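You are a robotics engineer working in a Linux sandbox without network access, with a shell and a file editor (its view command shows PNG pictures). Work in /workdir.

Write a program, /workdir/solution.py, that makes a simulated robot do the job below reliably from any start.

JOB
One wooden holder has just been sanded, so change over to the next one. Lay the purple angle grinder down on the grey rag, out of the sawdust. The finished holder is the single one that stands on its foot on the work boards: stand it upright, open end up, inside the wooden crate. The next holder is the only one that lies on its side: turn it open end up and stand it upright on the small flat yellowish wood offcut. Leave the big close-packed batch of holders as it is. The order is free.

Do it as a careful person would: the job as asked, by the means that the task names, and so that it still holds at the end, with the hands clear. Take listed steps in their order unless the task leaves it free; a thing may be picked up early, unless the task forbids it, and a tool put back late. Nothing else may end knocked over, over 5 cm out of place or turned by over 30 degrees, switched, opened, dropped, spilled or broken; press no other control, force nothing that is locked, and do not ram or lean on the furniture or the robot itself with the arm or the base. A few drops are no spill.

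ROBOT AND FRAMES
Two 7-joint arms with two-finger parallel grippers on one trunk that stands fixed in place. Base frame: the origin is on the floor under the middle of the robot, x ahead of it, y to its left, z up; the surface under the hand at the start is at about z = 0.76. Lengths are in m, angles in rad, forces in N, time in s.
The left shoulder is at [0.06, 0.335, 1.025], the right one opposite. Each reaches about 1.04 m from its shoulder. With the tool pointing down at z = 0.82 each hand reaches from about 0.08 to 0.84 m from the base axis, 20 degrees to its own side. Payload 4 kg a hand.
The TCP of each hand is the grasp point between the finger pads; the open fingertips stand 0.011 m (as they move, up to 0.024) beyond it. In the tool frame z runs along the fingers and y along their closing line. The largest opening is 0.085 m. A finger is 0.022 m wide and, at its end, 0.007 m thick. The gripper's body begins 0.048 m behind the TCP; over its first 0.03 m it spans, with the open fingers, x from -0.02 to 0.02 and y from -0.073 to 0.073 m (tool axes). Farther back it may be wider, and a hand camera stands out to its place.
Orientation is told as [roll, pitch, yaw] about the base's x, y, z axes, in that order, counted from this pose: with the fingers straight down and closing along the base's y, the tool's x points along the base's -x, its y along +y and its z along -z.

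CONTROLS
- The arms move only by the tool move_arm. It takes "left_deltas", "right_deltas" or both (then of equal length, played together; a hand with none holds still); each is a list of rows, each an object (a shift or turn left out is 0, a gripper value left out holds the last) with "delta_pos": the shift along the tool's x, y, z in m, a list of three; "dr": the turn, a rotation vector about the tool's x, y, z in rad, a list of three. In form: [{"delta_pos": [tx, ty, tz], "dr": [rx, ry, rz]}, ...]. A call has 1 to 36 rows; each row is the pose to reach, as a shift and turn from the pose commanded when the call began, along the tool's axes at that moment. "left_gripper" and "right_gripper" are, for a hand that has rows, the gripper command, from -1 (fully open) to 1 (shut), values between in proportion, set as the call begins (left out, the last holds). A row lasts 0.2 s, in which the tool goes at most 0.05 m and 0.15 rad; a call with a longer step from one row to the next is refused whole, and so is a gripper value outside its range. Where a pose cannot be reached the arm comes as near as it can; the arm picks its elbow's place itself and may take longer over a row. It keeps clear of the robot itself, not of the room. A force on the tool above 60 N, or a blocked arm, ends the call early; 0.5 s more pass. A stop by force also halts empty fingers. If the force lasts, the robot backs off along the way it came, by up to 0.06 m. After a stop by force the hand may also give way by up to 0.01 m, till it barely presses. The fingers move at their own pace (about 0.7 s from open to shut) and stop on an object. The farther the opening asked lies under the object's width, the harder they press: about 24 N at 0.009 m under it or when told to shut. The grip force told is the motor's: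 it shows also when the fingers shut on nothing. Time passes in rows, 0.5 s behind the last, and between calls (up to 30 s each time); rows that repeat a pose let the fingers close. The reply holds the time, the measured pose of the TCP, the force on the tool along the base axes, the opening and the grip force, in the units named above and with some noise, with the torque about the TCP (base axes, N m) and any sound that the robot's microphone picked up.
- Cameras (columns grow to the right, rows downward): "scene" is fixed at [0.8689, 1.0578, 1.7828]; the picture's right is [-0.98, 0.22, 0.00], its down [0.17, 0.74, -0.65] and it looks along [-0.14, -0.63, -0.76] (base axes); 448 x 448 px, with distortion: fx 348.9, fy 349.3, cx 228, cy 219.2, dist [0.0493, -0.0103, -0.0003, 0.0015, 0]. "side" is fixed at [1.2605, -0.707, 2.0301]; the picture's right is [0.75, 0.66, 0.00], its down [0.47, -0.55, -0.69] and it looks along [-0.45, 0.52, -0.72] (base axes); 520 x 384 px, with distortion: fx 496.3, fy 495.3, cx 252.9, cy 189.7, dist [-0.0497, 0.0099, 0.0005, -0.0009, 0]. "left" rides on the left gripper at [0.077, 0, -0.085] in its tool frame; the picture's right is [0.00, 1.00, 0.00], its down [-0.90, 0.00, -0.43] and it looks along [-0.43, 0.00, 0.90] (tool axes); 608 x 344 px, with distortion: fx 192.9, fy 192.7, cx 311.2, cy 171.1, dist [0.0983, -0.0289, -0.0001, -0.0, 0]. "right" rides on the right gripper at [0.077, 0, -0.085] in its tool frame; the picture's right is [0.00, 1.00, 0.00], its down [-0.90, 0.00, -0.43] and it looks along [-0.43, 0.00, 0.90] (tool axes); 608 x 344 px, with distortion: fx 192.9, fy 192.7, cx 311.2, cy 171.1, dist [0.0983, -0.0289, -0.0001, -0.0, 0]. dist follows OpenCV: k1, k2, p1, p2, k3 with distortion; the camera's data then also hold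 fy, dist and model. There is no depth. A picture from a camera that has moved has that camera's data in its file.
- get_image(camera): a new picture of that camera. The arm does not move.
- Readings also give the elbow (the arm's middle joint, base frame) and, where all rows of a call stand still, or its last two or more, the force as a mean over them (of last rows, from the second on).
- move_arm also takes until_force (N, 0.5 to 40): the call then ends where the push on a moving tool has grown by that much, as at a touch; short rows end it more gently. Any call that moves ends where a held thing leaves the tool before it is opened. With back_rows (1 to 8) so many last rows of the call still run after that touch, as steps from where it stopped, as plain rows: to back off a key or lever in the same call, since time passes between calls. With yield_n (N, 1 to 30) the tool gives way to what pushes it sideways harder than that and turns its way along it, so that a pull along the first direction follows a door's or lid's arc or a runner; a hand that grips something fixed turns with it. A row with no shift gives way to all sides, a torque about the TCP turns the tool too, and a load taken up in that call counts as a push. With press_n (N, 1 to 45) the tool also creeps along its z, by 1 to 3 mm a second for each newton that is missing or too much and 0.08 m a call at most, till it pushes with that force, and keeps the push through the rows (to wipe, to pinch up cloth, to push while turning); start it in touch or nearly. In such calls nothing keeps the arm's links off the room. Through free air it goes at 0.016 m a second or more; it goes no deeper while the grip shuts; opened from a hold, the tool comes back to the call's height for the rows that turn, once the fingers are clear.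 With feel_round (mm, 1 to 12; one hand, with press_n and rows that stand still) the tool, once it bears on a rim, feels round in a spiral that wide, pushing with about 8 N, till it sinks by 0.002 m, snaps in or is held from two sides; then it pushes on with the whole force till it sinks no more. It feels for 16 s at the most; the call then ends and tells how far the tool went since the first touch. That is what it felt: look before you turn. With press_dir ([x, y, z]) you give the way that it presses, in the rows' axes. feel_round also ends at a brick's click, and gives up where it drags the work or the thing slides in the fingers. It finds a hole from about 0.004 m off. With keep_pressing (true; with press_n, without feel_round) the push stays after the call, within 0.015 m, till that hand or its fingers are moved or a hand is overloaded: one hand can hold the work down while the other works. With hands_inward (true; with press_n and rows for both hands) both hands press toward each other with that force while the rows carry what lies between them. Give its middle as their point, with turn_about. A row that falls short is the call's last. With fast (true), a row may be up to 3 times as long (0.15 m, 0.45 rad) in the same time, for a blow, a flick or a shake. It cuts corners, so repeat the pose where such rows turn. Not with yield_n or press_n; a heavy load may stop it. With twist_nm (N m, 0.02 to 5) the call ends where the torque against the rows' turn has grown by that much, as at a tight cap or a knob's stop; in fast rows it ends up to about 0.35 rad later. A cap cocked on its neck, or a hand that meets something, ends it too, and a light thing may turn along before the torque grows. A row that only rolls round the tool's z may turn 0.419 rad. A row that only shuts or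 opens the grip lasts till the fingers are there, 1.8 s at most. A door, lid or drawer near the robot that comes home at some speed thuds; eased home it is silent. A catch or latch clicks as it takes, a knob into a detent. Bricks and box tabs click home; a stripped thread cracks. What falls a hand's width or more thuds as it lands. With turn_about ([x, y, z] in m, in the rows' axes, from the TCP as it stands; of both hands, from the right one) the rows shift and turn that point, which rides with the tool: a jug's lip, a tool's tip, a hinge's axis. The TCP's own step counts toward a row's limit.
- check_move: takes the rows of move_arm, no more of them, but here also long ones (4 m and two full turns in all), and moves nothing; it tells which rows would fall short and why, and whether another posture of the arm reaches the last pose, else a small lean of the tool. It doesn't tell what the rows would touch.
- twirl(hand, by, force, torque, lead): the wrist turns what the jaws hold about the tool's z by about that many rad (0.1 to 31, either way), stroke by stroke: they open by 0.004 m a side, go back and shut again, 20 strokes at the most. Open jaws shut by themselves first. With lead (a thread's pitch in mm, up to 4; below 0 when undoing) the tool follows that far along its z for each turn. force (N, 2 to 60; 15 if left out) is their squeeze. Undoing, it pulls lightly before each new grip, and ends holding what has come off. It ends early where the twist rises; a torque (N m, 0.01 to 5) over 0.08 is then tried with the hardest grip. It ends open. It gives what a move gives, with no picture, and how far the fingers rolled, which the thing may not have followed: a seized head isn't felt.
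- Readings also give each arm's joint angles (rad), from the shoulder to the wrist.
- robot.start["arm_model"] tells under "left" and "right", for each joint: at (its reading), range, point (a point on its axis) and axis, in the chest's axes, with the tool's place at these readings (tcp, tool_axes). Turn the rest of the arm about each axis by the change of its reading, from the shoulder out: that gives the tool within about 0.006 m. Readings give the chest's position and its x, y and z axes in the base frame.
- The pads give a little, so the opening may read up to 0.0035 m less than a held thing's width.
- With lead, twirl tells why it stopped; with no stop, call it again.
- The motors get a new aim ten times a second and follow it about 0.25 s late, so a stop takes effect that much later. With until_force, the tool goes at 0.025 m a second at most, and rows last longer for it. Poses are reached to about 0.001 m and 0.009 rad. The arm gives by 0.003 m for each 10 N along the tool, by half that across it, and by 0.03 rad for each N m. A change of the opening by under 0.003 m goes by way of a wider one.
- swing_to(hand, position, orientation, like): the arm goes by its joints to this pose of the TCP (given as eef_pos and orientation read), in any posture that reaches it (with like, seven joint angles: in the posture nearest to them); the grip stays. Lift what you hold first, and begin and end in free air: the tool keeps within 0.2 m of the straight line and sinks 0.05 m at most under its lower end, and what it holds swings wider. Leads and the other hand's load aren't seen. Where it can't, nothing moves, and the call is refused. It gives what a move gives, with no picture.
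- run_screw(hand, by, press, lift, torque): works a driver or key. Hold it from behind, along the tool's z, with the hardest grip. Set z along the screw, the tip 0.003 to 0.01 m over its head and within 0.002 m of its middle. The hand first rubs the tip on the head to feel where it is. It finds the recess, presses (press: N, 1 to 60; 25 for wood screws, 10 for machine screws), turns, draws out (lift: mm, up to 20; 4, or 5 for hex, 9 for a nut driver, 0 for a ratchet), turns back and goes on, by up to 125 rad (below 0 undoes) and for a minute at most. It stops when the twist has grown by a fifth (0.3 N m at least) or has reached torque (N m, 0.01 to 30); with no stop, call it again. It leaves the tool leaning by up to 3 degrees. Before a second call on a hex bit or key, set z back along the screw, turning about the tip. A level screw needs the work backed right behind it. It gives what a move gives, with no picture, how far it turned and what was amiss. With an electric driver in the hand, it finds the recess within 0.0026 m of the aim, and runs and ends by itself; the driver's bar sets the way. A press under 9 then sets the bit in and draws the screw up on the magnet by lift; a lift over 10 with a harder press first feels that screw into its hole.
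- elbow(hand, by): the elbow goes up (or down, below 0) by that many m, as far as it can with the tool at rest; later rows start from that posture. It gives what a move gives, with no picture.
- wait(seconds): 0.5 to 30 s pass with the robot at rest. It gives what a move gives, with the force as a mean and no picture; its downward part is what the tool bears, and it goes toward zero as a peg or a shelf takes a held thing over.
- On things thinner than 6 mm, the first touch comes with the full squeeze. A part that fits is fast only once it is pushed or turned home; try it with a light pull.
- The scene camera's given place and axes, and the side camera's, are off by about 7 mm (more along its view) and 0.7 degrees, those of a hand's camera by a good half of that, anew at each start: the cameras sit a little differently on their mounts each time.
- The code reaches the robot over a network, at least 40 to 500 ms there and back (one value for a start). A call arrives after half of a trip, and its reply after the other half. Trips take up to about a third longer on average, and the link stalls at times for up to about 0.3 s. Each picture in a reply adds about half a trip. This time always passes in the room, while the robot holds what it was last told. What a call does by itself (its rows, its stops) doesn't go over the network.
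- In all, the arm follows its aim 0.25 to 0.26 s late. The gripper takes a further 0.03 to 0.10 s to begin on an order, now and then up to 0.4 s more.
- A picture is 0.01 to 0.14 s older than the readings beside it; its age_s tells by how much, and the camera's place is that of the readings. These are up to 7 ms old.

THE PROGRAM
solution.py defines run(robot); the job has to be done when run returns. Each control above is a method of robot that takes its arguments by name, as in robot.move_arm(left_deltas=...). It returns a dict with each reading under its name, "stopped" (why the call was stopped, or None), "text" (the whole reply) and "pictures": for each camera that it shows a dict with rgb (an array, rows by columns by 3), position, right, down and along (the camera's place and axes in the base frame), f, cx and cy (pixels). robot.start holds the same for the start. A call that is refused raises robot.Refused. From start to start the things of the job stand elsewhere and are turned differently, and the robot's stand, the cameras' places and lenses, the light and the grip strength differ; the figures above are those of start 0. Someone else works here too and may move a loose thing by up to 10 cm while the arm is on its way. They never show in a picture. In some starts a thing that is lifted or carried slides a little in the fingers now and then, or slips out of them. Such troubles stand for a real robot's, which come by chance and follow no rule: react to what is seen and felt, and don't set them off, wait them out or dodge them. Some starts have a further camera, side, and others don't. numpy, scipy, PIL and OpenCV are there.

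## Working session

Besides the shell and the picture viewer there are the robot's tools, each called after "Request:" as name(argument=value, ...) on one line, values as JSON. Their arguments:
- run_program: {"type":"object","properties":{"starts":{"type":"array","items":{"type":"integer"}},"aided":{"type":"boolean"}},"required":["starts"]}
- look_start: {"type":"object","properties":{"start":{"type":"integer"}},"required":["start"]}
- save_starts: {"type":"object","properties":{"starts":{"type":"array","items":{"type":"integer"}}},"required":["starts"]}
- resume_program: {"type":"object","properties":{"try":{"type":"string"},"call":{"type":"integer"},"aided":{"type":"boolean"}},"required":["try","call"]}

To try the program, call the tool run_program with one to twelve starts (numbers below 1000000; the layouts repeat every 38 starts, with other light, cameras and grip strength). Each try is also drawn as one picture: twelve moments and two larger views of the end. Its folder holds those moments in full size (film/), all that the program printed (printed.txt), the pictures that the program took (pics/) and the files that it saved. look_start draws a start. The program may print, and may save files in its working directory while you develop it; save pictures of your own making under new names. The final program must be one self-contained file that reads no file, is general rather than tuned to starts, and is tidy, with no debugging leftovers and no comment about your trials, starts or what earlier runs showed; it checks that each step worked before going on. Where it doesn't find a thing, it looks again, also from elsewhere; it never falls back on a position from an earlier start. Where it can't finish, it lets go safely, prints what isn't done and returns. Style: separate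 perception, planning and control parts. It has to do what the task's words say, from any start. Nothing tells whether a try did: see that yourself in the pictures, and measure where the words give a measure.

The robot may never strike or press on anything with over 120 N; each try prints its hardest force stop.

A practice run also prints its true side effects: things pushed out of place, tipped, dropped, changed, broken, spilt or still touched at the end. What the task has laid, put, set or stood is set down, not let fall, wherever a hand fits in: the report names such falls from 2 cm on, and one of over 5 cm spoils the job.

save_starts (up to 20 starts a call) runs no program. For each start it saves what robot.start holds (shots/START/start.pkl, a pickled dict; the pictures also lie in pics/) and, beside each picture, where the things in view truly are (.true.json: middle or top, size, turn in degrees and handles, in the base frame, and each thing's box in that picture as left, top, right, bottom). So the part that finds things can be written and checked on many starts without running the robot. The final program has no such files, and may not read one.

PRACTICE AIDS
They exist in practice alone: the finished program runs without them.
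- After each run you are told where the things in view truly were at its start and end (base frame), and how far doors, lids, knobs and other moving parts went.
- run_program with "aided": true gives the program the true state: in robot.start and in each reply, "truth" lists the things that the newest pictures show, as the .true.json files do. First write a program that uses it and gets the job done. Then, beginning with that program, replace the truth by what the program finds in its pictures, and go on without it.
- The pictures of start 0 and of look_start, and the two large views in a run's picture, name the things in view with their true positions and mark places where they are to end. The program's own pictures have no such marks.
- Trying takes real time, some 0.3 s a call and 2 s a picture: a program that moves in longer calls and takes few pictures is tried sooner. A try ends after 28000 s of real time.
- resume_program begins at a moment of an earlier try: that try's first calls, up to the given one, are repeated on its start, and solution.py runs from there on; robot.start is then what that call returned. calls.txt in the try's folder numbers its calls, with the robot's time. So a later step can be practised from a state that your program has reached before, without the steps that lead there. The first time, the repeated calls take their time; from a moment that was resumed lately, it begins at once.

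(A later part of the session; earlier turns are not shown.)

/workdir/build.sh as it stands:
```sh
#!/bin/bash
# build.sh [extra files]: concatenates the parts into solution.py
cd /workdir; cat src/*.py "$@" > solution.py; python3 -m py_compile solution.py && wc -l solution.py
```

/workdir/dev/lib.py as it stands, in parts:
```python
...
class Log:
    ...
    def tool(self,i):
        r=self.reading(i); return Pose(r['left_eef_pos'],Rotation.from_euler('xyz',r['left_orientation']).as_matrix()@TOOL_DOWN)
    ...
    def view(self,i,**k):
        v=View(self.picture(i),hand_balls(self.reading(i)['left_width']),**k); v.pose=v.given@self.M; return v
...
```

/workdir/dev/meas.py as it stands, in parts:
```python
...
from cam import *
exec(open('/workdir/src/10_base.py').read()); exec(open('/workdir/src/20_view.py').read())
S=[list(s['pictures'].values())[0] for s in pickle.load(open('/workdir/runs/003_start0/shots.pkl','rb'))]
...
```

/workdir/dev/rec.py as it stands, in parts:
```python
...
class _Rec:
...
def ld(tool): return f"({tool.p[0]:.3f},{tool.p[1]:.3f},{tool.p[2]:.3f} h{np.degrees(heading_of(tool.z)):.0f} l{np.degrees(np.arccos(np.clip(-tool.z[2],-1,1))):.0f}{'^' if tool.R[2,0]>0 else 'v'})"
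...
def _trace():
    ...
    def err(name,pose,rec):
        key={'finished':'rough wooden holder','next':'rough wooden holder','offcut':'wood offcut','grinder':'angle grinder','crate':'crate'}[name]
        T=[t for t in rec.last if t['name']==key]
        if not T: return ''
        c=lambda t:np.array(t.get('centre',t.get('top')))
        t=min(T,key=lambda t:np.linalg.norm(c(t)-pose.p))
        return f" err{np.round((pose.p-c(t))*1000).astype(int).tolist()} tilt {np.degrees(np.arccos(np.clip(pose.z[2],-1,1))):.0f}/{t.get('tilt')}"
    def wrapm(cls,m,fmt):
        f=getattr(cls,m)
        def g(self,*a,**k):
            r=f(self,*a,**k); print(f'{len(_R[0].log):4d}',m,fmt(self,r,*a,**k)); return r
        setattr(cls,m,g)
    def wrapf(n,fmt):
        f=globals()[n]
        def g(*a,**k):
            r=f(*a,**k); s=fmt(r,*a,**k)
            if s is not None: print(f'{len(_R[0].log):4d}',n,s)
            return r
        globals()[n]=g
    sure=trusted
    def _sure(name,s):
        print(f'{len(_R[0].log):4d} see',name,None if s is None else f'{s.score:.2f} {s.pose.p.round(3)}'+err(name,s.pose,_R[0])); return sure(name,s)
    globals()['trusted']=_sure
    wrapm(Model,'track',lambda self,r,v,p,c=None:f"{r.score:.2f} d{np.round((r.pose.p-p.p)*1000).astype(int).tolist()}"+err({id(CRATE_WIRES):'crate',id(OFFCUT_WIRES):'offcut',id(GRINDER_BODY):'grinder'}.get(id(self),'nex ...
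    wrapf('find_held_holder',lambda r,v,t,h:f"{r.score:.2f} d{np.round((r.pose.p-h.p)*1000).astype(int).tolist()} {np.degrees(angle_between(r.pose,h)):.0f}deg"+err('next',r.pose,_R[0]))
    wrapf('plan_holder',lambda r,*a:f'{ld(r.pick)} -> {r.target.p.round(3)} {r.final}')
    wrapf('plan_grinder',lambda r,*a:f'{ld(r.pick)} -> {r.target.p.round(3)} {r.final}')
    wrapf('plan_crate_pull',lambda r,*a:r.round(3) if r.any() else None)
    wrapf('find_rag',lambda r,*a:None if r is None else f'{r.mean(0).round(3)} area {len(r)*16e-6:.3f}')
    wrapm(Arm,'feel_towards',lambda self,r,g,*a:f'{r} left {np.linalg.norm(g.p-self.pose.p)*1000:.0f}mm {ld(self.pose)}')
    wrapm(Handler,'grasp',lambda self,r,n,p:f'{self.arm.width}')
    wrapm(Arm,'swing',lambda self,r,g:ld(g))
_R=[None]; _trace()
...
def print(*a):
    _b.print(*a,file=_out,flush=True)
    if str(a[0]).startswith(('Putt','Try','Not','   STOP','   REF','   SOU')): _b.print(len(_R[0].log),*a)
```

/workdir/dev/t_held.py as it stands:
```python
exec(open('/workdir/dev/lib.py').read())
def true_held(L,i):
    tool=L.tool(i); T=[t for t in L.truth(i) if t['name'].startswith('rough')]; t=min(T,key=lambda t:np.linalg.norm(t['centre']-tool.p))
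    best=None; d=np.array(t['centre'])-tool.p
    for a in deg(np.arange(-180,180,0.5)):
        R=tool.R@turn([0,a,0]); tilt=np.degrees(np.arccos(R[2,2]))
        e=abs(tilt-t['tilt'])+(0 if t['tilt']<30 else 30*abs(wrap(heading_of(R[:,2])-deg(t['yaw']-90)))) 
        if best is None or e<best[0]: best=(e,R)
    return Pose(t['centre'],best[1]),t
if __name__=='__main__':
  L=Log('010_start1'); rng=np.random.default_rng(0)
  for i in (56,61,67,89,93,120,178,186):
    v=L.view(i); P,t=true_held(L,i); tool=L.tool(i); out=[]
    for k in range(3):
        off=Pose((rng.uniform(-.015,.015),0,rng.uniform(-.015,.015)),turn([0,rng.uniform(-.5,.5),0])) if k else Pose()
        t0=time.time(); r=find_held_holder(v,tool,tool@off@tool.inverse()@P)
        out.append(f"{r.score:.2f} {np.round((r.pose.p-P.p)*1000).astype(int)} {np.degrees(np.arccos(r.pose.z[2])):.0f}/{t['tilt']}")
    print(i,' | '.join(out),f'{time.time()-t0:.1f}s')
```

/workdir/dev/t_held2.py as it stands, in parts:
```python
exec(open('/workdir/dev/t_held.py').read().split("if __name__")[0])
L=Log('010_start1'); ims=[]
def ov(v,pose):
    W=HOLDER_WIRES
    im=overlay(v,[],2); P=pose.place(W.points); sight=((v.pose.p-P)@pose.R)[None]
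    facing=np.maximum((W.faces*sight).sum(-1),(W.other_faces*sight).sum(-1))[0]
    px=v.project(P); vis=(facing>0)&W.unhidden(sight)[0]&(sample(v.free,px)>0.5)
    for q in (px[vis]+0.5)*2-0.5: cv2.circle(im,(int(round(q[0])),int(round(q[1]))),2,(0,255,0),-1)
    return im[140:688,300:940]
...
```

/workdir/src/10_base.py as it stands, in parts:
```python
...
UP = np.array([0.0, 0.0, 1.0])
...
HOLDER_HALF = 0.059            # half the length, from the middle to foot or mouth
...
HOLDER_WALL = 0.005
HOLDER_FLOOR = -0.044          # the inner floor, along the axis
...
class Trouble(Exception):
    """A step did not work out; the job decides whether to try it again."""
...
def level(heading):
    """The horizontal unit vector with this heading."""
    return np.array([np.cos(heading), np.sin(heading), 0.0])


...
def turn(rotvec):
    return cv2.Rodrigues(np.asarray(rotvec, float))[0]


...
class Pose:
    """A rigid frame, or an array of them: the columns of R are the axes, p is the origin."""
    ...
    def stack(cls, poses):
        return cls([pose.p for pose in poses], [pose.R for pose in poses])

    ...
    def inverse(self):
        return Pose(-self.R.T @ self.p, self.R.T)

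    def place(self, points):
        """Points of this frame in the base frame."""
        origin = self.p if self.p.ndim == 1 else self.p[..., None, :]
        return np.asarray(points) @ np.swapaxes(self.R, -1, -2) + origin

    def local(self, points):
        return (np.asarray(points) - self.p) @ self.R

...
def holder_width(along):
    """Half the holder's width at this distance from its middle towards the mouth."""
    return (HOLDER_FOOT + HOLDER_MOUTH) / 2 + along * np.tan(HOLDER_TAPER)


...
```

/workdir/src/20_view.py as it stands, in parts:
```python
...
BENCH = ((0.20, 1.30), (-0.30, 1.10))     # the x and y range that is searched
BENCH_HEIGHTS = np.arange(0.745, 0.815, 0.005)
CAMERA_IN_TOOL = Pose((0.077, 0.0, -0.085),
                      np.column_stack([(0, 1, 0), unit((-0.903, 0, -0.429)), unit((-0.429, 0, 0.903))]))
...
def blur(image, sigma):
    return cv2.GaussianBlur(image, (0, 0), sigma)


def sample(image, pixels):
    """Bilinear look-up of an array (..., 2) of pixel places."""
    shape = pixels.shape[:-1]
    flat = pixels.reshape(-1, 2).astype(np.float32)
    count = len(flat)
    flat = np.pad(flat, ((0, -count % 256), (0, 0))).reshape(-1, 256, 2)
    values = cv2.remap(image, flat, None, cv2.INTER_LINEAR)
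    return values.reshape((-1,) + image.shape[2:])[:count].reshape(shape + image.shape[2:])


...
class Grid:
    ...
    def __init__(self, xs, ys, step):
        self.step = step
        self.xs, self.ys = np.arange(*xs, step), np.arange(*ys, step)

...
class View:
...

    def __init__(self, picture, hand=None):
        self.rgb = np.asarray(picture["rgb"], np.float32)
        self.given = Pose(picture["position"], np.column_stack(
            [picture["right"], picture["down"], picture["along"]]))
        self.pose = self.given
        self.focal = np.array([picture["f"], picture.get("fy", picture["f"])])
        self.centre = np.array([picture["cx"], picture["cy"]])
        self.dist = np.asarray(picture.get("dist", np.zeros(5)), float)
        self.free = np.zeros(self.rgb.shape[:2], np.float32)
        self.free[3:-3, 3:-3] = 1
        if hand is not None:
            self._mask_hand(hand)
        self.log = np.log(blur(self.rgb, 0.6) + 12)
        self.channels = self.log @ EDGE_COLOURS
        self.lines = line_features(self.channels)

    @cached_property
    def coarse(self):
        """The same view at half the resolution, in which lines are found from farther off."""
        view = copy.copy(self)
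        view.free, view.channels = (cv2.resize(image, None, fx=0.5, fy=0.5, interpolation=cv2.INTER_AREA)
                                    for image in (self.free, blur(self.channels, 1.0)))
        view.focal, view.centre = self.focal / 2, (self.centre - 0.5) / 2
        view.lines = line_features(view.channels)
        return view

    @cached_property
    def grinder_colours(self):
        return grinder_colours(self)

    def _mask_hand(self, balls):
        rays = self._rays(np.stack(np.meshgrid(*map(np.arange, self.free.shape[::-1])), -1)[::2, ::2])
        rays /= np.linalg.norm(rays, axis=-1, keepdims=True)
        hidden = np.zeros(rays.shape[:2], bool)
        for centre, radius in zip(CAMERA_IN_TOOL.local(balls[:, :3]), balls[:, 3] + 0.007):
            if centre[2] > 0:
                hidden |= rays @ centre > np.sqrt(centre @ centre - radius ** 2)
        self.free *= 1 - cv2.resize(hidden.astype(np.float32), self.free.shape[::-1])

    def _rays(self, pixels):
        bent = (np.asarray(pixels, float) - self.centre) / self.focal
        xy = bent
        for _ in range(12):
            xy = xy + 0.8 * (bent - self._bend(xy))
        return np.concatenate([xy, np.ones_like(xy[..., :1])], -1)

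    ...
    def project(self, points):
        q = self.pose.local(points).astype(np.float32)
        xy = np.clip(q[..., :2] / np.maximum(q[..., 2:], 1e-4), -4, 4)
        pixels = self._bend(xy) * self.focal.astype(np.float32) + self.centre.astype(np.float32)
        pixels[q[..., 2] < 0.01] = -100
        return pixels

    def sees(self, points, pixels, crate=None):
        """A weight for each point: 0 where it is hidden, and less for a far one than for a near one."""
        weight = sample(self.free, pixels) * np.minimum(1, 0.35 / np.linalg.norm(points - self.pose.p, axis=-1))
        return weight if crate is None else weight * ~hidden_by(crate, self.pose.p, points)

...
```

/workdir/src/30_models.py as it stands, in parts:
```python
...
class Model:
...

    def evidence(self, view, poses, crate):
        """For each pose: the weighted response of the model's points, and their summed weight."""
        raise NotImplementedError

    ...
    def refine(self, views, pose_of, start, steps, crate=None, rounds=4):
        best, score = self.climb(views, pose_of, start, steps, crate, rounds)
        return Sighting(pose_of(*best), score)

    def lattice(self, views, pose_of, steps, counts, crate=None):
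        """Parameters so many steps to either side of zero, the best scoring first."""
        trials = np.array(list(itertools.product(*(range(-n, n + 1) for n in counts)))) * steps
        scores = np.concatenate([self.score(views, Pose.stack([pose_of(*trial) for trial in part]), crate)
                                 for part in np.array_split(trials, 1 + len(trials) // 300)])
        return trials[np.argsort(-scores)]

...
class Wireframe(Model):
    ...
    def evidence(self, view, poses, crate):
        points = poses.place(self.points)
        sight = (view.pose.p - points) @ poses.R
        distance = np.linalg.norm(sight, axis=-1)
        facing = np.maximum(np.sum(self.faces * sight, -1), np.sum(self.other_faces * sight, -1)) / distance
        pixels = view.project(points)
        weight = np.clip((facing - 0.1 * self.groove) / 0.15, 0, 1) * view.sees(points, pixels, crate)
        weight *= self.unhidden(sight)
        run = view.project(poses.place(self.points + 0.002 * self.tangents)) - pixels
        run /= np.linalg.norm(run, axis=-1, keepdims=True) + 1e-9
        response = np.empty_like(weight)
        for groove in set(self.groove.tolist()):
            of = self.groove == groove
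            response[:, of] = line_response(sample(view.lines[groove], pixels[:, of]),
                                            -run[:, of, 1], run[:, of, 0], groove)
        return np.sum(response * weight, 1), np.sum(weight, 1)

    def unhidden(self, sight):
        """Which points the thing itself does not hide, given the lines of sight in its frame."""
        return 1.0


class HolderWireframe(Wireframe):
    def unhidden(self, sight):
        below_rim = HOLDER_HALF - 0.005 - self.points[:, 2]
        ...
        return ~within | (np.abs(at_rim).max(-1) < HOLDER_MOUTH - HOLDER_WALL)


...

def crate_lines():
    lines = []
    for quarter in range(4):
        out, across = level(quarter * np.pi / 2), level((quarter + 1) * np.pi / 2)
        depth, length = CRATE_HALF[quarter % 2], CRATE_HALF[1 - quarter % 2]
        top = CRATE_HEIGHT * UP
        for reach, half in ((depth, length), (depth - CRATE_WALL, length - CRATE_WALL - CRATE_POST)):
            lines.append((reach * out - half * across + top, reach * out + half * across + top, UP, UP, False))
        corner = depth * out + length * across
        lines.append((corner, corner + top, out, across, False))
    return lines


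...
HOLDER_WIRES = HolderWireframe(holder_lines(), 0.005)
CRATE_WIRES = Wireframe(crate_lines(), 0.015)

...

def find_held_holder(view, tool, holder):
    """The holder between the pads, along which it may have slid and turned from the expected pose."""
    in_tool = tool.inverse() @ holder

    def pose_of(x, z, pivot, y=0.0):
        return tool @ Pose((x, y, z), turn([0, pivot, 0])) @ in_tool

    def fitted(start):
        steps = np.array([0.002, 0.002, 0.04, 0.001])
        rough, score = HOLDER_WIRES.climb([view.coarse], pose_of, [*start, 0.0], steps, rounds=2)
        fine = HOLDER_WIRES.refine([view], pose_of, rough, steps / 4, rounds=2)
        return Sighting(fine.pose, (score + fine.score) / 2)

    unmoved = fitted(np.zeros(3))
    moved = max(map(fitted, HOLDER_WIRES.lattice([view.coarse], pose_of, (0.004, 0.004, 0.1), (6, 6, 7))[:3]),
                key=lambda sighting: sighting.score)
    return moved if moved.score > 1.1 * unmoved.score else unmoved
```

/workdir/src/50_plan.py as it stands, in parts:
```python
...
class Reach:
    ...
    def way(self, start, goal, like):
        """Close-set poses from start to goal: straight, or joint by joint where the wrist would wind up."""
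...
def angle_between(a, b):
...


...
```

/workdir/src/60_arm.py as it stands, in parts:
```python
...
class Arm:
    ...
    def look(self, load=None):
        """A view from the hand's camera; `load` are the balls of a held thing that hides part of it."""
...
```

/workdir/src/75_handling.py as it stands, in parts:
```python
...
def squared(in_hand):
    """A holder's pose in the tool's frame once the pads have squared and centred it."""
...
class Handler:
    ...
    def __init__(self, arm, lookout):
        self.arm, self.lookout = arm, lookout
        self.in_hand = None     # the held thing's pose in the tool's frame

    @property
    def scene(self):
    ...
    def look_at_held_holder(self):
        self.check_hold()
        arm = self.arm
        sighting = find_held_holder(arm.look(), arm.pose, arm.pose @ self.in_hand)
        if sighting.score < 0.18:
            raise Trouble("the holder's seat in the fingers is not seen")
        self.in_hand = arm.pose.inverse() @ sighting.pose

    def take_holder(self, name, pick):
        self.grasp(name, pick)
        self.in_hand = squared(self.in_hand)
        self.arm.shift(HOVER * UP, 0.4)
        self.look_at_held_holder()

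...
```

View /workdir/pics/sheet.png

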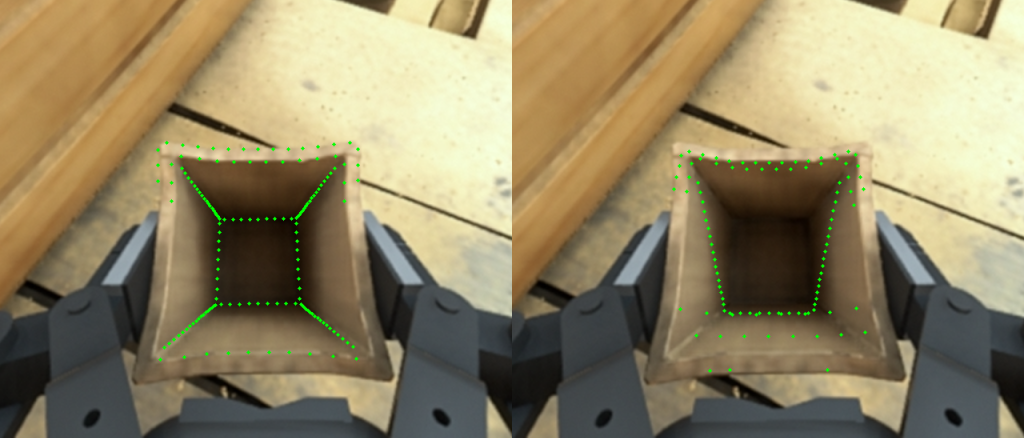

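```bash
cd /workdir && python3 - <<'E'
import re
f='src/20_view.py'; s=open(f).read()
s=s.replace('''        self.free = np.zeros(self.rgb.shape[:2], np.float32)
        self.free[3:-3, 3:-3] = 1
        if hand is not None:
            self._mask_hand(hand)
        self.log''','''        self.free_range = self._free_range(hand)
        self.free = (self.free_range >= FAR).astype(np.float32)
        self.log''')
s=s.replace('''        view.free, view.channels = (cv2.resize(image, None, fx=0.5, fy=0.5, interpolation=cv2.INTER_AREA)
                                    for image in (self.free, blur(self.channels, 1.0)))
''','''        view.free_range = self.free_range[::2, ::2].copy()
        view.channels = cv2.resize(blur(self.channels, 1.0), None, fx=0.5, fy=0.5, interpolation=cv2.INTER_AREA)
''')
old=s[s.index('    def _mask_hand'):s.index('    def _rays')]
new='''    def _free_range(self, balls):
        """Per pixel: how far the camera sees before the hand is in the way."""
        size = self.rgb.shape[1::-1]
        rays = self._rays(np.stack(np.meshgrid(*map(np.arange, size)), -1)[::2, ::2])
        rays /= np.linalg.norm(rays, axis=-1, keepdims=True)
        reach = np.full(rays.shape[:2], FAR, np.float32)
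        for centre, radius in zip(CAMERA_IN_TOOL.local(balls[:, :3]), balls[:, 3] + 0.007):
            if centre[2] > 0:
                distance = np.linalg.norm(centre)
                reach[(rays @ centre > np.sqrt(distance ** 2 - radius ** 2)) & (reach > distance)] = distance
        return np.pad(cv2.resize(reach, size, interpolation=cv2.INTER_NEAREST)[3:-3, 3:-3], 3)

'''
s=s.replace(old,new)
s=s.replace('''        weight = sample(self.free, pixels) * np.minimum(1, 0.35 / np.linalg.norm(points - self.pose.p, axis=-1))
''','''        distance = np.linalg.norm(points - self.pose.p, axis=-1)
        weight = (sample(self.free_range, pixels, cv2.INTER_NEAREST) > distance) * np.minimum(1, 0.35 / distance)
''')
s=s.replace('''def sample(image, pixels):
    """Bilinear look-up of an array (..., 2) of pixel places."""''','''def sample(image, pixels, method=cv2.INTER_LINEAR):
    """Look-up of an array (..., 2) of pixel places."""''')
s=s.replace("cv2.remap(image, flat, None, cv2.INTER_LINEAR)","cv2.remap(image, flat, None, method)")
s=s.replace("def __init__(self, picture, hand=None):","def __init__(self, picture, hand):")
s=s.replace("BENCH_HEIGHTS = np.arange","FAR = 9.0\nBENCH_HEIGHTS = np.arange")
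open(f,'w').write(s)
E
sed -i 's/(sample(v.free,px)>0.5)/(v.sees(P,px)>0)/' dev/t_held2.py; python3 dev/t_held2.py; python3 dev/t_held.py
```

```text
[-0.03   0.     0.034] [-0.031  0.001  0.03 ] [0.07103758 0.03297503 0.99692844]
-40 [12. -8. -0.] 0.4 0.31 [48.0, 122.0]
-35 [ 8. -5.  0.] 0.43 0.33 [56.3, 136.0]
-30 [  8. -10.   0.] 0.41 0.31 [49.7, 130.0]
-25 [ 5. -7.  0.] 0.4 0.3 [47.5, 126.0]
-20 [ 4. -6.  0.] 0.4 0.31 [48.7, 124.0]
-15 [  8. -14.   0.] 0.4 0.31 [49.6, 128.0]
-10 [-2.  8. -0.] 0.37 0.27 [58.8, 188.0]
-5 [ 1. -1.  0.] 0.38 0.33 [67.0, 173.0]
0 [ 4. -7. -0.] 0.35 0.29 [56.4, 159.0]
5 [  7. -17.  -0.] 0.28 0.24 [45.3, 159.0]
10 [-2.  2.  1.] 0.27 0.22 [46.6, 175.0]
15 [-21.  30.   2.] 0.33 0.21 [47.7, 193.0]
20 [-5. 18. -2.] 0.4 0.31 [65.8, 183.0]
25 [-16.  27.   4.] 0.37 0.25 [51.8, 172.7]
30 [-14.  27.   1.] 0.35 0.25 [57.7, 202.2]
35 [-14.  24.  -1.] 0.32 0.2 [52.2, 225.0]
40 [-21.  29.  -0.] 0.26 0.19 [51.0, 234.0]
56 0.36 [-3 -2  2] 4/0 | 0.39 [-22 -10  14] 35/0 | 0.39 [ 23  12 -15] 22/0 2.4s
61 0.42 [-4 -1  3] 5/1 | 0.42 [-4 -2  2] 5/1 | 0.37 [-19  -4  10] 34/1 2.0s
67 0.42 [-3 -1  3] 2/2 | 0.43 [-1 -1  1] 0/2 | 0.43 [-1 -1  1] 1/2 1.8s
89 0.42 [2 1 0] 89/87 | 0.41 [2 0 0] 91/87 | 0.42 [1 1 0] 88/87 1.8s
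93 0.43 [ 2  0 -1] 83/84 | 0.43 [ 1 -1  0] 85/84 | 0.43 [ 1 -1  0] 84/84 1.9s
120 0.59 [-1 -1  0] 1/1 | 0.59 [-1 -1  0] 1/1 | 0.59 [-1 -1  0] 1/1 1.8s
178 0.43 [ 0 -1  1] 0/1 | 0.43 [ 0 -1  0] 1/1 | 0.43 [ 0 -1  1] 0/1 1.8s
186 0.45 [ 1 -2  0] 1/0 | 0.45 [ 1 -2  0] 1/0 | 0.45 [ 1 -2  0] 1/0 1.7s
```

View /workdir/pics/sheet.png

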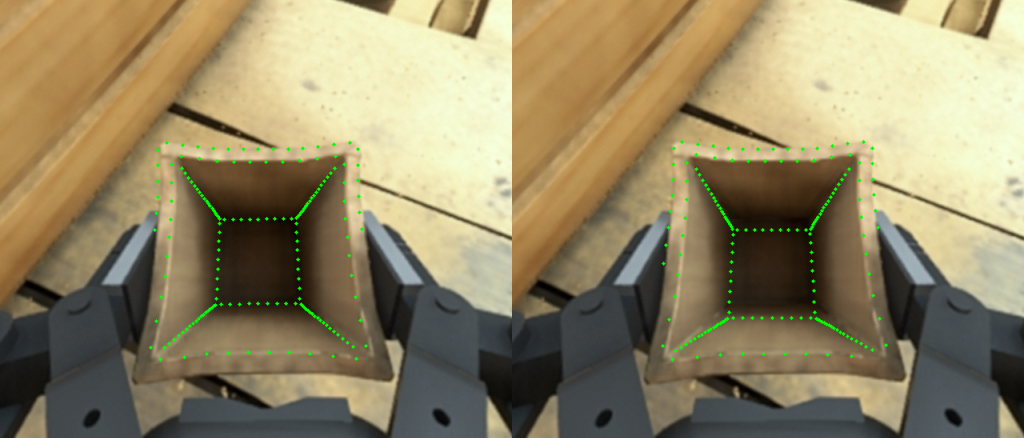

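```bash
cd /workdir && python3 - <<'E'
f='src/30_models.py'; s=open(f).read()
old=s[s.index('    def evidence(self, view, poses, crate):\n        points = poses.place(self.points)'):s.index('        run = view.project(poses.place(self.points + 0.002')]
new='''    def part(self, index):
        part = copy.copy(self)
        for name in ("points", "tangents", "faces", "other_faces", "groove"):
            setattr(part, name, getattr(self, name)[index])
        return part

    def shown(self, view, poses, crate=None):
        """For each pose and point: its place in the picture, and a weight for how well it shows."""
        points = poses.place(self.points)
        sight = (view.pose.p - points) @ poses.R
        distance = np.linalg.norm(sight, axis=-1)
        facing = np.maximum(np.sum(self.faces * sight, -1), np.sum(self.other_faces * sight, -1)) / distance
        pixels = view.project(points)
        weight = np.clip((facing - 0.1 * self.groove) / 0.15, 0, 1) * view.sees(points, pixels, crate)
        return pixels, weight * self.unhidden(sight)

    def evidence(self, view, poses, crate):
        pixels, weight = self.shown(view, poses, crate)
'''
s=s.replace(old,new)
s=s.replace('''def crate_lines():''','''def holder_hatching():
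    """Close-set lines over the holder's walls, outside and inside, and over its floor."""
    lines = []
    for quarter, along in itertools.product(range(4), np.arange(-HOLDER_HALF + 0.002, HOLDER_HALF - 0.006, 0.0023)):
        out, across = level(quarter * np.pi / 2), level((quarter + 1) * np.pi / 2)
        for inset, face in ((0.0, out), (HOLDER_WALL, -out))[:1 + (along > HOLDER_FLOOR)]:
            width = holder_width(along) - inset
            ends = [width * out + side * (width - 0.002) * across + along * UP for side in (-1, 1)]
            lines.append((*ends, face, face, False))
    for x, (z, face) in itertools.product(np.linspace(-0.022, 0.022, 15), ((HOLDER_FLOOR, UP), (-HOLDER_HALF, -UP))):
        lines.append(((x, -0.024, z), (x, 0.024, z), face, face, False))
    return lines


def crate_lines():''')
s=s.replace('''CRATE_WIRES = ''','''HOLDER_SKIN = HolderWireframe(holder_hatching(), 0.003)
CRATE_WIRES = ''')
s=s[:s.index('def find_held_holder')]+'''class HeldHolder(Model):
    """The markings of the holder in the fingers, learnt from a picture in which its pose is known."""

    def __init__(self, view, holder):
        pixels, weight = HOLDER_SKIN.shown(view, holder)
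        shown = np.random.default_rng(0).permutation(np.nonzero(weight > 0.9)[0])[:500]
        self.skin = HOLDER_SKIN.part(shown)
        self.markings = sample(view.markings, pixels[shown])

    def evidence(self, view, poses, crate):
        pixels, weight = self.skin.shown(view, poses)
        markings = sample(view.markings, pixels)
        likeness = np.sum(weight[..., None] * markings * self.markings, 1) / np.sqrt(
            np.sum(markings ** 2, 1) * np.sum(self.markings ** 2, 0) + 1e-6)
        return likeness.mean(-1), np.ones(len(poses))

    def find(self, view, tool, in_hand):
        """The holder between the pads, along which it may have slid and turned from where it sat."""
        def pose_of(x, z, pivot):
            return tool @ Pose((x, 0, z), turn([0, pivot, 0])) @ in_hand

        steps = np.array([0.004, 0.004, 0.1])
        starts = [np.zeros(3), *self.lattice([view], pose_of, steps, (7, 7, 8))[:4]]
        return max((self.refine([view], pose_of, start, steps / 2) for start in starts),
                   key=lambda sighting: sighting.score)
'''
open(f,'w').write(s)
f='src/20_view.py'; s=open(f).read()
s=s.replace('''    @cached_property
    def grinder_colours''','''    @cached_property
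    def markings(self):
        """Per pixel: how much paler or darker it is than its surroundings, finely and coarsely."""
        light = self.channels[..., 0]
        return np.stack([np.tanh((blur(light, size) - blur(light, 3 * size)) / 0.08) for size in (1.3, 4.0)], -1)

    @cached_property
    def grinder_colours''')
open(f,'w').write(s)
E
cat > dev/t_held3.py <<'E'
exec(open('/workdir/dev/t_held.py').read().split("if __name__")[0])
L=Log('010_start1'); rng=np.random.default_rng(0)
for ref,others in ((56,(61,67)),(67,(56,)),(89,(93,120)),(93,(89,)),(178,(186,))):
    v=L.view(ref); P,t=true_held(L,ref); tool=L.tool(ref); H=HeldHolder(v,P); ih=tool.inverse()@P
    for i in others:
        v=L.view(i); P,t=true_held(L,i); tool=L.tool(i); out=[]
        for k in range(4):
            off=Pose((rng.uniform(-.02,.02),0,rng.uniform(-.02,.02)),turn([0,rng.uniform(-.6,.6),0])) if k else Pose()
            t0=time.time(); r=H.find(v,tool,off@ih)
            out.append(f"{r.score:.2f} {np.round((r.pose.p-P.p)*1000).astype(int)} {np.degrees(np.arccos(r.pose.z[2])):.0f}/{t['tilt']}")
        print(ref,i,len(H.markings),' | '.join(out),f'{time.time()-t0:.1f}s')
E
python3 dev/t_held3.py
```

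```text
56 61 500 0.80 [0 0 1] 1/1 | 0.80 [0 0 1] 1/1 | 0.80 [0 0 1] 1/1 | 0.80 [0 0 1] 1/1 1.3s
56 67 500 0.78 [ 0  0 -1] 2/2 | 0.78 [ 0  0 -1] 2/2 | 0.78 [ 0  0 -1] 2/2 | 0.78 [ 0  0 -1] 2/2 1.3s
67 56 500 0.82 [0 0 1] 0/0 | 0.82 [0 0 1] 0/0 | 0.82 [0 0 1] 0/0 | 0.82 [0 0 1] 0/0 1.2s
89 93 500 0.82 [1 1 0] 84/84 | 0.82 [1 1 0] 83/84 | 0.82 [1 1 0] 83/84 | 0.82 [1 1 0] 83/84 1.4s
89 120 500 0.29 [ 15 -12  23] 51/1 | 0.29 [ 15 -12  24] 51/1 | 0.29 [ 14 -12  23] 51/1 | 0.29 [ 14 -12  23] 51/1 1.3s
93 89 500 0.81 [ 0 -1  0] 88/87 | 0.81 [ 0 -1  0] 88/87 | 0.81 [ 0 -1  0] 88/87 | 0.81 [ 0 -1  0] 88/87 1.2s
178 186 500 0.81 [-1 -1 -1] 1/0 | 0.81 [ 0 -1 -1] 1/0 | 0.81 [-1 -1 -1] 1/0 | 0.81 [ 0 -1 -1] 1/0 1.2s
```

```bash
cd /workdir && python3 - <<'E'
f='src/75_handling.py'; s=open(f).read()
s=s.replace('''        self.in_hand = None     # the held thing's pose in the tool's frame
''','''        self.in_hand = None     # the held thing's pose in the tool's frame
        self.held_look = None
''')
s=s.replace('''        sighting = find_held_holder(arm.look(), arm.pose, arm.pose @ self.in_hand)
        if sighting.score < 0.18:
            raise Trouble("the holder's seat in the fingers is not seen")
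        self.in_hand = arm.pose.inverse() @ sighting.pose
''','''        view = arm.look()
        sighting = self.held_look.find(view, arm.pose, self.in_hand)
        if sighting.score < 0.35:
            raise Trouble("the holder's seat in the fingers is not seen")
        self.in_hand, self.held_look = arm.pose.inverse() @ sighting.pose, HeldHolder(view, sighting.pose)
''')
s=s.replace('''        self.in_hand = squared(self.in_hand)
        self.arm.shift''','''        self.in_hand = squared(self.in_hand)
        self.held_look = HeldHolder(self.arm.look(), self.arm.pose @ self.in_hand)
        self.arm.shift''')
open(f,'w').write(s)
f='dev/rec.py'; s=open(f).read()
import re
a=s.index("    wrapf('find_held_holder'"); b=s.index("    wrapf('plan_holder'")
s=s[:a]+'''    wrapm(HeldHolder,'find',lambda self,r,v,t,h:f"{r.score:.2f} d{np.round((r.pose.p-(t@h).p)*1000).astype(int).tolist()} {np.degrees(angle_between(r.pose,t@h)):.0f}deg"+err('next',r.pose,_R[0]))
'''+s[b:]
s=s.replace("""wrapf('plan_holder',lambda r,*a:f'{ld(r.pick)} -> {r.target.p.round(3)} {r.final}')""","""wrapf('plan_holder',lambda r,re,S,n,*a:f'{ld(r.pick)} skew {np.degrees(np.arccos(np.abs((r.pick.inverse()@getattr(S,n)).R[1,:2]).max().clip(0,1))):.0f} -> {r.target.p.round(3)} {r.final}')""")
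open(f,'w').write(s)
E
./build.sh dev/rec.py
```

```text
2179 solution.py
```

Request:
run_program(starts=[0,2], aided=true)

```text
start 0: the program ran to its end; ended at 573 s after 238 calls; force stops 0; side effects: none; picture: runs/011_start0/film.png
truly, at the start (base frame, m): angle grinder middle [0.764, -0.038, 0.816], turned -4.0 degrees; grey rag middle [0.6, 0.189, 0.795]; rough wooden holder middle [1.019, 0.22, 0.841], turned -29.0 degrees; crate top [0.883, 0.653, 0.794], turned 83.0 degrees; rough wooden holder middle [0.635, 0.82, 0.814], turned -160.0 degrees; wood offcut middle [0.509, 0.427, 0.793], turned -111.0 degrees; sanded wooden holder middle [0.381, -0.44, 0.819], turned -89.0 degrees; sanded wooden holder middle [0.453, -0.454, 0.819], turned 91.0 degrees; sanded wooden holder middle [0.453, -0.374, 0.819], turned 179.0 degrees; sanded wooden holder middle [0.384, -0.526, 0.819], turned 0.0 degrees; sanded wooden holder middle [0.456, -0.535, 0.819], turned 0.0 degrees; sanded wooden holder middle [0.529, -0.461, 0.819], turned -180.0 degrees; sanded wooden holder middle [0.388, -0.607, 0.819], turned -90.0 degrees; sanded wooden holder middle [0.533, -0.537, 0.819], turned -90.0 degrees; sanded wooden holder middle [0.461, -0.613, 0.819], turned -91.0 degrees; sanded wooden holder middle [0.605, -0.452, 0.819], turned -90.0 degrees
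truly, at the end (base frame, m): angle grinder middle [0.587, 0.155, 0.816], turned -5.0 degrees; grey rag middle [0.6, 0.188, 0.792]; rough wooden holder middle [0.9, 0.629, 0.853], turned 19.0 degrees; crate top [0.883, 0.653, 0.794], turned 83.0 degrees; rough wooden holder middle [0.504, 0.425, 0.863], turned 159.0 degrees; wood offcut middle [0.509, 0.427, 0.793], turned -111.0 degrees; sanded wooden holder middle [0.453, -0.454, 0.819], turned 91.0 degrees; sanded wooden holder middle [0.381, -0.44, 0.819], turned -89.0 degrees; sanded wooden holder middle [0.456, -0.535, 0.819], turned 0.0 degrees; sanded wooden holder middle [0.529, -0.461, 0.819], turned -180.0 degrees; sanded wooden holder middle [0.453, -0.374, 0.819], turned 179.0 degrees; sanded wooden holder middle [0.384, -0.526, 0.819], turned 0.0 degrees; sanded wooden holder middle [0.533, -0.537, 0.819], turned -90.0 degrees; sanded wooden holder middle [0.461, -0.613, 0.819], turned -91.0 degrees; sanded wooden holder middle [0.605, -0.452, 0.819], turned -90.0 degrees; sanded wooden holder middle [0.388, -0.607, 0.819], turned -90.0 degrees
truly, parts that move: sanding pad turns from 0 (shut) to 360 (open) degrees: -0 at the start, -178.5 to 0.3 on the way, -178.5 at the end; grinder switch slides from 0 (shut) to 12 (open) mm: -0 at the start, -0 to -0 on the way, -0 at the end; speed dial turns from 0 (shut) to 180 (open) degrees: 90 at the start, 90 to 90 on the way, 90 at the end; spindle lock button slides from 0 (shut) to 4 (open) mm: -0 at the start, -0 to -0 on the way, -0 at the end

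start 2: the program ran to its end; ended at 614 s after 321 calls; force stops 0; side effects: none; picture: runs/011_start2/film.png
truly, at the start (base frame, m): angle grinder middle [0.764, -0.038, 0.816], turned -4.0 degrees; grey rag middle [0.6, 0.189, 0.795]; rough wooden holder middle [0.764, 0.227, 0.841], turned -122.0 degrees; crate top [0.97, 0.626, 0.794], turned -115.0 degrees; rough wooden holder middle [0.635, 0.82, 0.814], turned -160.0 degrees; wood offcut middle [0.403, 0.776, 0.793], turned -135.0 degrees; speed dial middle [0.689, -0.068, 0.807], turned to 90.0 degrees (shut 0.0, open 180.0)
truly, at the end (base frame, m): angle grinder middle [0.595, 0.166, 0.817], turned -47.0 degrees; grey rag middle [0.601, 0.19, 0.791]; rough wooden holder middle [0.764, 0.227, 0.841], turned -122.0 degrees; crate top [0.97, 0.626, 0.794], turned -115.0 degrees; rough wooden holder middle [0.402, 0.777, 0.863], turned -135.0 degrees; wood offcut middle [0.403, 0.776, 0.793], turned -135.0 degrees; sanded wooden holder middle [0.453, -0.454, 0.819], turned 91.0 degrees; sanded wooden holder middle [0.381, -0.44, 0.819], turned -89.0 degrees; sanded wooden holder middle [0.456, -0.535, 0.819], turned 0.0 degrees; sanded wooden holder middle [0.529, -0.461, 0.819], turned -180.0 degrees; sanded wooden holder middle [0.453, -0.374, 0.819], turned 179.0 degrees; sanded wooden holder middle [0.384, -0.526, 0.819], turned 0.0 degrees; sanded wooden holder middle [0.533, -0.537, 0.819], turned -90.0 degrees; sanded wooden holder middle [0.461, -0.613, 0.819], turned -91.0 degrees; sanded wooden holder middle [0.605, -0.452, 0.819], turned -90.0 degrees; sanded wooden holder middle [0.388, -0.607, 0.819], turned -90.0 degrees
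truly, parts that move: speed dial turns from 0 (shut) to 180 (open) degrees: 90 at the start, 90 to 90 on the way, 90 at the end; sanding pad turns from 0 (shut) to 360 (open) degrees: -0 at the start, -200.1 to 0.3 on the way, -199.2 at the end; grinder switch slides from 0 (shut) to 12 (open) mm: -0 at the start, -0 to -0 on the way, -0 at the end; spindle lock button slides from 0 (shut) to 4 (open) mm: -0 at the start, -0 to -0 on the way, -0 at the end
31 Putting off the finished holder standing in the crate: the crate's wall cannot be reached.
71    STOP 71 move_arm stopped in row 8 (left hand): the held thing left the tool; the commanded pose is now the measured one
71 Trying again for the next holder standing on the offcut: the arm was stopped: stopped in row 8 (left hand): the held thing left the tool; the commanded pose is now the measured one.
95    REFUSED swing_to it found no way there; nothing moved
96    REFUSED swing_to it found no way there; nothing moved
97    REFUSED swing_to it found no way there; nothing moved
97 Trying again for the next holder standing on the offcut: the arm cannot get there.
127    STOP 127 move_arm stopped in row 6 (left hand): the held thing left the tool; the commanded pose is now the measured one
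127 Trying again for the next holder standing on the offcut: the arm was stopped: stopped in row 6 (left hand): the held thing left the tool; the commanded pose is now the measured one.
319 Putting off the finished holder standing in the crate: the crate's wall cannot be reached.
319 Putting off the finished holder standing in the crate: the crate's wall cannot be reached.
321 Not done: the finished holder standing in the crate.
```

```bash
cd /workdir && cat runs/011_start0/trace.txt; echo; cat runs/011_start2/trace.txt
```

```text
   3 swing (0.450,-0.460,1.200 h0 l30^)
   4 swing (0.450,0.460,1.200 h0 l30^)
  28 see crate 0.50 [0.88  0.651 0.784] err[-3, -2, -10] tilt 0/None
  28 find_rag [0.605 0.159] area 0.038
  28 see finished 0.52 [1.018 0.22  0.843] err[-1, 0, 2] tilt 0/0
  28 see next 0.51 [0.634 0.82  0.816] err[-1, 0, 2] tilt 87/87
  28 see offcut 0.74 [0.505 0.426 0.784] err[-4, -1, -9] tilt 0/0
  28 see grinder 0.73 [ 0.765 -0.039  0.818] err[1, -1, 2] tilt 0/97
  28 plan_holder (1.009,0.224,0.879 h-28 l60^) skew 0 -> [0.904 0.18  0.843] False
  32 track 0.54 d[-1, 1, 0] err[-2, 0, 2] tilt 0/0
  34 feel_towards False left 1mm (1.008,0.226,0.878 h-28 l60^)
  35 grasp 0.0687
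  38 find 0.98 d[0, 0, 0] 0deg err[-3, 1, 1] tilt 0/0
  41 find 0.84 d[0, 0, 1] 0deg err[-2, 1, 2] tilt 0/0
  43 feel_towards True left 13mm (0.896,0.188,0.879 h-45 l60^)
  54 see finished 0.54 [0.904 0.177 0.843] err[-2, -1, 2] tilt 0/0
  54 plan_holder (0.904,0.177,0.885 h-45 l40^) skew 0 -> [0.898 0.629 0.855] True
  57 track 0.51 d[0, 1, 0] err[-2, 0, 2] tilt 0/0
  59 feel_towards False left 1mm (0.905,0.178,0.884 h-44 l40^)
  60 grasp 0.0694
  63 find 0.98 d[0, 0, 0] 0deg err[-1, 1, 1] tilt 0/0
  68 find 0.60 d[0, 0, -2] 0deg err[-1, 0, -1] tilt 0/0
  69 track 0.47 d[0, 0, 0] err[-2, -1, -10] tilt 0/None
  72 find 0.88 d[0, 0, -2] 0deg err[-1, -1, -2] tilt 1/1
  74 feel_towards True left 8mm (0.899,0.629,0.898 h19 l40^)
  85 see finished 0.55 [0.898 0.629 0.855] err[-2, 0, 2] tilt 0/0
  85 plan_holder (0.640,0.801,0.815 h106 l23^) skew 4 -> [0.52  0.756 0.816] False
  91 track 0.46 d[1, 0, 0] err[0, 1, 2] tilt 87/87
  93 feel_towards False left 1mm (0.642,0.801,0.815 h105 l23^)
  94 grasp 0.0645
  97 find 0.96 d[0, 0, 0] 0deg err[1, -1, 1] tilt 87/87
 102 find 0.93 d[0, 0, 1] 0deg err[0, -1, 2] tilt 87/87
 104 feel_towards True left 13mm (0.525,0.737,0.817 h105 l23^)
 118 see next 0.56 [0.518 0.758 0.816] err[-2, 1, 2] tilt 87/87
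 118 plan_holder (0.518,0.758,0.816 h-75 l7v) skew 0 -> [0.505 0.426 0.865] True
 122 track 0.47 d[1, 1, 0] err[-1, 1, 2] tilt 87/87
 124 feel_towards False left 0mm (0.519,0.759,0.816 h-72 l7v)
 125 grasp 0.0696
 128 find 0.93 d[0, 0, 0] 0deg err[-1, 1, 2] tilt 87/87
 133 find 0.56 d[0, 0, 1] 0deg err[-1, -1, 2] tilt 0/1
 134 track 0.00 d[-8, -8, 0] err[-12, -9, -9] tilt 0/0
 144 see offcut 0.65 [0.504 0.426 0.784] err[-5, -1, -9] tilt 0/0
 145 find 0.68 d[1, -1, -2] 0deg err[1, 0, 1] tilt 35/35
 153 find 0.67 d[0, 0, 1] 1deg err[0, 0, 2] tilt 1/0
 155 feel_towards True left 14mm (0.503,0.422,0.865 h69 l79^)
   CHECK 164 row 13, 14, 15 (row 13: joint 1, 6 at its end (1 is at the shoulder); short by 0.014 m and 0.087 rad; another posture of t
 166 swing (0.439,0.230,1.180 h71 l45^)
 169 see next 0.52 [0.503 0.425 0.865] err[-1, 0, 2] tilt 0/0
 179 find_rag [0.603 0.158] area 0.038
 179 plan_grinder (0.730,-0.035,0.818 h-7 l15^) -> [ 0.525 -0.039  0.818] False
 182 track 0.76 d[-4, -2, 0] err[-4, -3, 2] tilt 0/97
 184 feel_towards False left 1mm (0.730,-0.035,0.818 h-7 l15^)
 185 grasp 0.064
 200 see grinder 0.55 [ 0.527 -0.042  0.82 ] err[3, -3, 4] tilt 0/97
 210 find_rag [0.604 0.158] area 0.038
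 210 plan_grinder (0.556,-0.045,0.820 h-7 l15^) -> [0.589 0.16  0.818] True
 213 track 0.52 d[-13, -1, 0] err[-10, -4, 4] tilt 0/97
 215 feel_towards False left 1mm (0.556,-0.046,0.820 h-8 l15^)
 216 grasp 0.0644
 220 feel_towards True left 23mm (0.618,0.156,0.829 h-6 l15^)
 236 see grinder 0.65 [0.583 0.154 0.821] err[-4, -1, 5] tilt 10/97

   3 swing (0.450,-0.460,1.200 h0 l30^)
   4 swing (0.450,0.460,1.200 h0 l30^)
  31 see crate 0.53 [0.968 0.627 0.784] err[-2, 1, -10] tilt 0/None
  31 find_rag [0.606 0.161] area 0.039
  31 see finished 0.51 [0.765 0.228 0.843] err[1, 1, 2] tilt 0/0
  31 see next 0.50 [0.635 0.822 0.816] err[0, 2, 2] tilt 87/87
  31 see offcut 0.70 [0.402 0.776 0.784] err[-2, 0, -9] tilt 0/0
  31 see grinder 0.71 [ 0.766 -0.038  0.815] err[1, 0, -1] tilt 0/97
  31 plan_crate_pull [-0.09   0.043  0.   ]
Putting off the finished holder standing in the crate: the crate's wall cannot be reached.
  31 plan_holder (0.644,0.797,0.825 h110 l33^) skew 0 -> [0.584 0.692 0.816] False
  35 track 0.44 d[0, 0, 0] err[0, 2, 2] tilt 87/87
  37 feel_towards False left 1mm (0.643,0.798,0.825 h111 l33^)
  38 grasp 0.0631
  41 find 0.76 d[1, -2, -17] 3deg err[0, 0, 3] tilt 91/87
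  46 find 0.86 d[0, 4, -2] 0deg err[0, 2, 2] tilt 86/87
  48 feel_towards True left 12mm (0.585,0.663,0.843 h90 l36^)
  60 see next 0.55 [0.585 0.692 0.816] err[0, 2, 2] tilt 87/87
  60 plan_holder (0.585,0.692,0.816 h-90 l7v) skew 0 -> [0.402 0.776 0.865] True
  63 track 0.41 d[1, 1, 0] err[1, 3, 2] tilt 87/87
  65 feel_towards False left 1mm (0.586,0.692,0.817 h-89 l7v)
  66 grasp 0.0688
  69 find 0.97 d[0, 0, 0] 0deg err[0, 2, 3] tilt 87/87
   STOP 71 move_arm stopped in row 8 (left hand): the held thing left the tool; the commanded pose is now the measured one
Trying again for the next holder standing on the offcut: the arm was stopped: stopped in row 8 (left hand): the held thing left the tool; the commanded pose is now the measured one.
  83 see next 0.50 [0.58  0.74  0.816] err[1, 2, 2] tilt 87/87
  83 plan_holder (0.580,0.740,0.816 h-91 l7v) skew 0 -> [0.402 0.776 0.865] True
  86 track 0.45 d[0, 0, 0] err[1, 2, 2] tilt 87/87
  88 feel_towards False left 1mm (0.579,0.741,0.817 h-91 l7v)
  89 grasp 0.0685
  92 find 0.45 d[0, 2, -22] 1deg err[0, 2, 1] tilt 86/87
   CHECK 93 row 15 (row 15: joint 3, 7 at its end (1 is at the shoulder); short by 0.041 m and 0.0 rad; another posture of the arm rea
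   REFUSED swing_to it found no way there; nothing moved
   REFUSED swing_to it found no way there; nothing moved
   REFUSED swing_to it found no way there; nothing moved
Trying again for the next holder standing on the offcut: the arm cannot get there.
 101 find 0.82 d[0, 0, 0] 0deg err[2, 1, 2] tilt 87/88
 103 feel_towards True left 12mm (0.457,0.563,0.841 h-151 l8v)
 116 see next 0.54 [0.456 0.565 0.816] err[1, 2, 2] tilt 87/87
 116 plan_holder (0.456,0.565,0.816 h-151 l7v) skew 0 -> [0.402 0.776 0.865] True
 119 track 0.45 d[1, -1, 0] err[1, 1, 2] tilt 87/87
 121 feel_towards False left 1mm (0.456,0.564,0.816 h-151 l7v)
 122 grasp 0.07
 125 find 0.98 d[0, 0, 0] 0deg err[1, 1, 2] tilt 87/87
   STOP 127 move_arm stopped in row 6 (left hand): the held thing left the tool; the commanded pose is now the measured one
Trying again for the next holder standing on the offcut: the arm was stopped: stopped in row 6 (left hand): the held thing left the tool; the commanded pose is now the measured one.
 139 see next 0.49 [0.454 0.564 0.816] err[1, 2, 2] tilt 87/87
 139 plan_holder (0.454,0.564,0.816 h-150 l7v) skew 0 -> [0.402 0.776 0.865] True
 142 track 0.44 d[0, -1, 0] err[1, 1, 2] tilt 87/87
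 144 feel_towards False left 2mm (0.455,0.564,0.817 h-149 l7v)
 145 grasp 0.0683
 148 find 0.98 d[0, 0, 0] 0deg err[2, 1, 2] tilt 87/87
 154 find 0.61 d[-2, 6, 6] 4deg err[0, 0, 3] tilt 3/1
 155 track 0.00 d[-8, -8, 0] err[-10, -8, -9] tilt 0/0
 168 see offcut 0.61 [0.4   0.776 0.784] err[-3, 0, -9] tilt 0/0
 169 find 0.46 d[18, -3, 14] 10deg err[10, -1, 12] tilt 36/48
 174 find 0.42 d[0, 2, -25] 1deg err[0, -1, -14] tilt 1/14
 179 find 0.68 d[0, -2, 14] 3deg err[0, -4, -4] tilt 3/16
 184 find 0.98 d[0, 0, 0] 0deg err[1, -4, -4] tilt 0/19
 186 feel_towards True left 12mm (0.403,0.760,0.853 h98 l63^)
 198 see next 0.49 [0.403 0.76  0.865] err[0, 1, 2] tilt 0/0
 198 plan_holder (0.403,0.760,0.895 h0 l0v) skew 0 -> [0.4   0.776 0.865] True
 201 track 0.44 d[1, 0, 0] err[1, 1, 2] tilt 0/0
 203 feel_towards False left 1mm (0.403,0.760,0.895 h76 l0^)
 204 grasp 0.0692
 207 find 0.98 d[0, 0, 0] 0deg err[0, 0, 2] tilt 0/0
 210 find 0.82 d[0, 0, -1] 0deg err[0, 0, 1] tilt 0/0
 211 track 0.74 d[1, 0, 0] err[-2, 0, -9] tilt 0/0
 214 find 0.98 d[0, 0, 0] 0deg err[0, 0, 1] tilt 0/0
 216 feel_towards True left 6mm (0.402,0.777,0.891 h45 l0^)
 227 see next 0.47 [0.403 0.778 0.865] err[1, 1, 2] tilt 0/0
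   CHECK 231 row 4, 5, 6, 7, 8, 9 (row 4: joint 1 at its end (1 is at the shoulder); short by 0.007 m and 0.017 rad; another posture of
 233 swing (0.432,0.003,1.180 h42 l45^)
 240 find_rag [0.605 0.158] area 0.039
 240 plan_grinder (0.731,-0.035,0.815 h-6 l15^) -> [ 0.526 -0.039  0.815] False
 244 track 0.74 d[3, -1, 0] err[4, -1, -1] tilt 0/97
 246 feel_towards False left 2mm (0.731,-0.036,0.814 h-7 l15^)
 247 grasp 0.0636
 269 see grinder 0.55 [ 0.523 -0.039  0.824] err[-2, 0, 8] tilt 20/97
 281 find_rag [0.604 0.161] area 0.041
 281 plan_grinder (0.552,-0.042,0.824 h-7 l10^) -> [0.594 0.172 0.818] True
 285 track 0.50 d[-11, -5, 0] err[-13, -5, 8] tilt 20/97
 287 feel_towards False left 1mm (0.552,-0.043,0.823 h-4 l10^)
 288 grasp 0.0646
 291 feel_towards True left 66mm (0.613,0.149,0.872 h-45 l10^)
 319 see grinder 0.64 [0.594 0.168 0.815] err[-1, 2, -2] tilt 0/97
 319 plan_crate_pull [-0.09   0.043  0.   ]
Putting off the finished holder standing in the crate: the crate's wall cannot be reached.
 319 plan_crate_pull [-0.09   0.043  0.   ]
Putting off the finished holder standing in the crate: the crate's wall cannot be reached.
Not done: the finished holder standing in the crate.
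```

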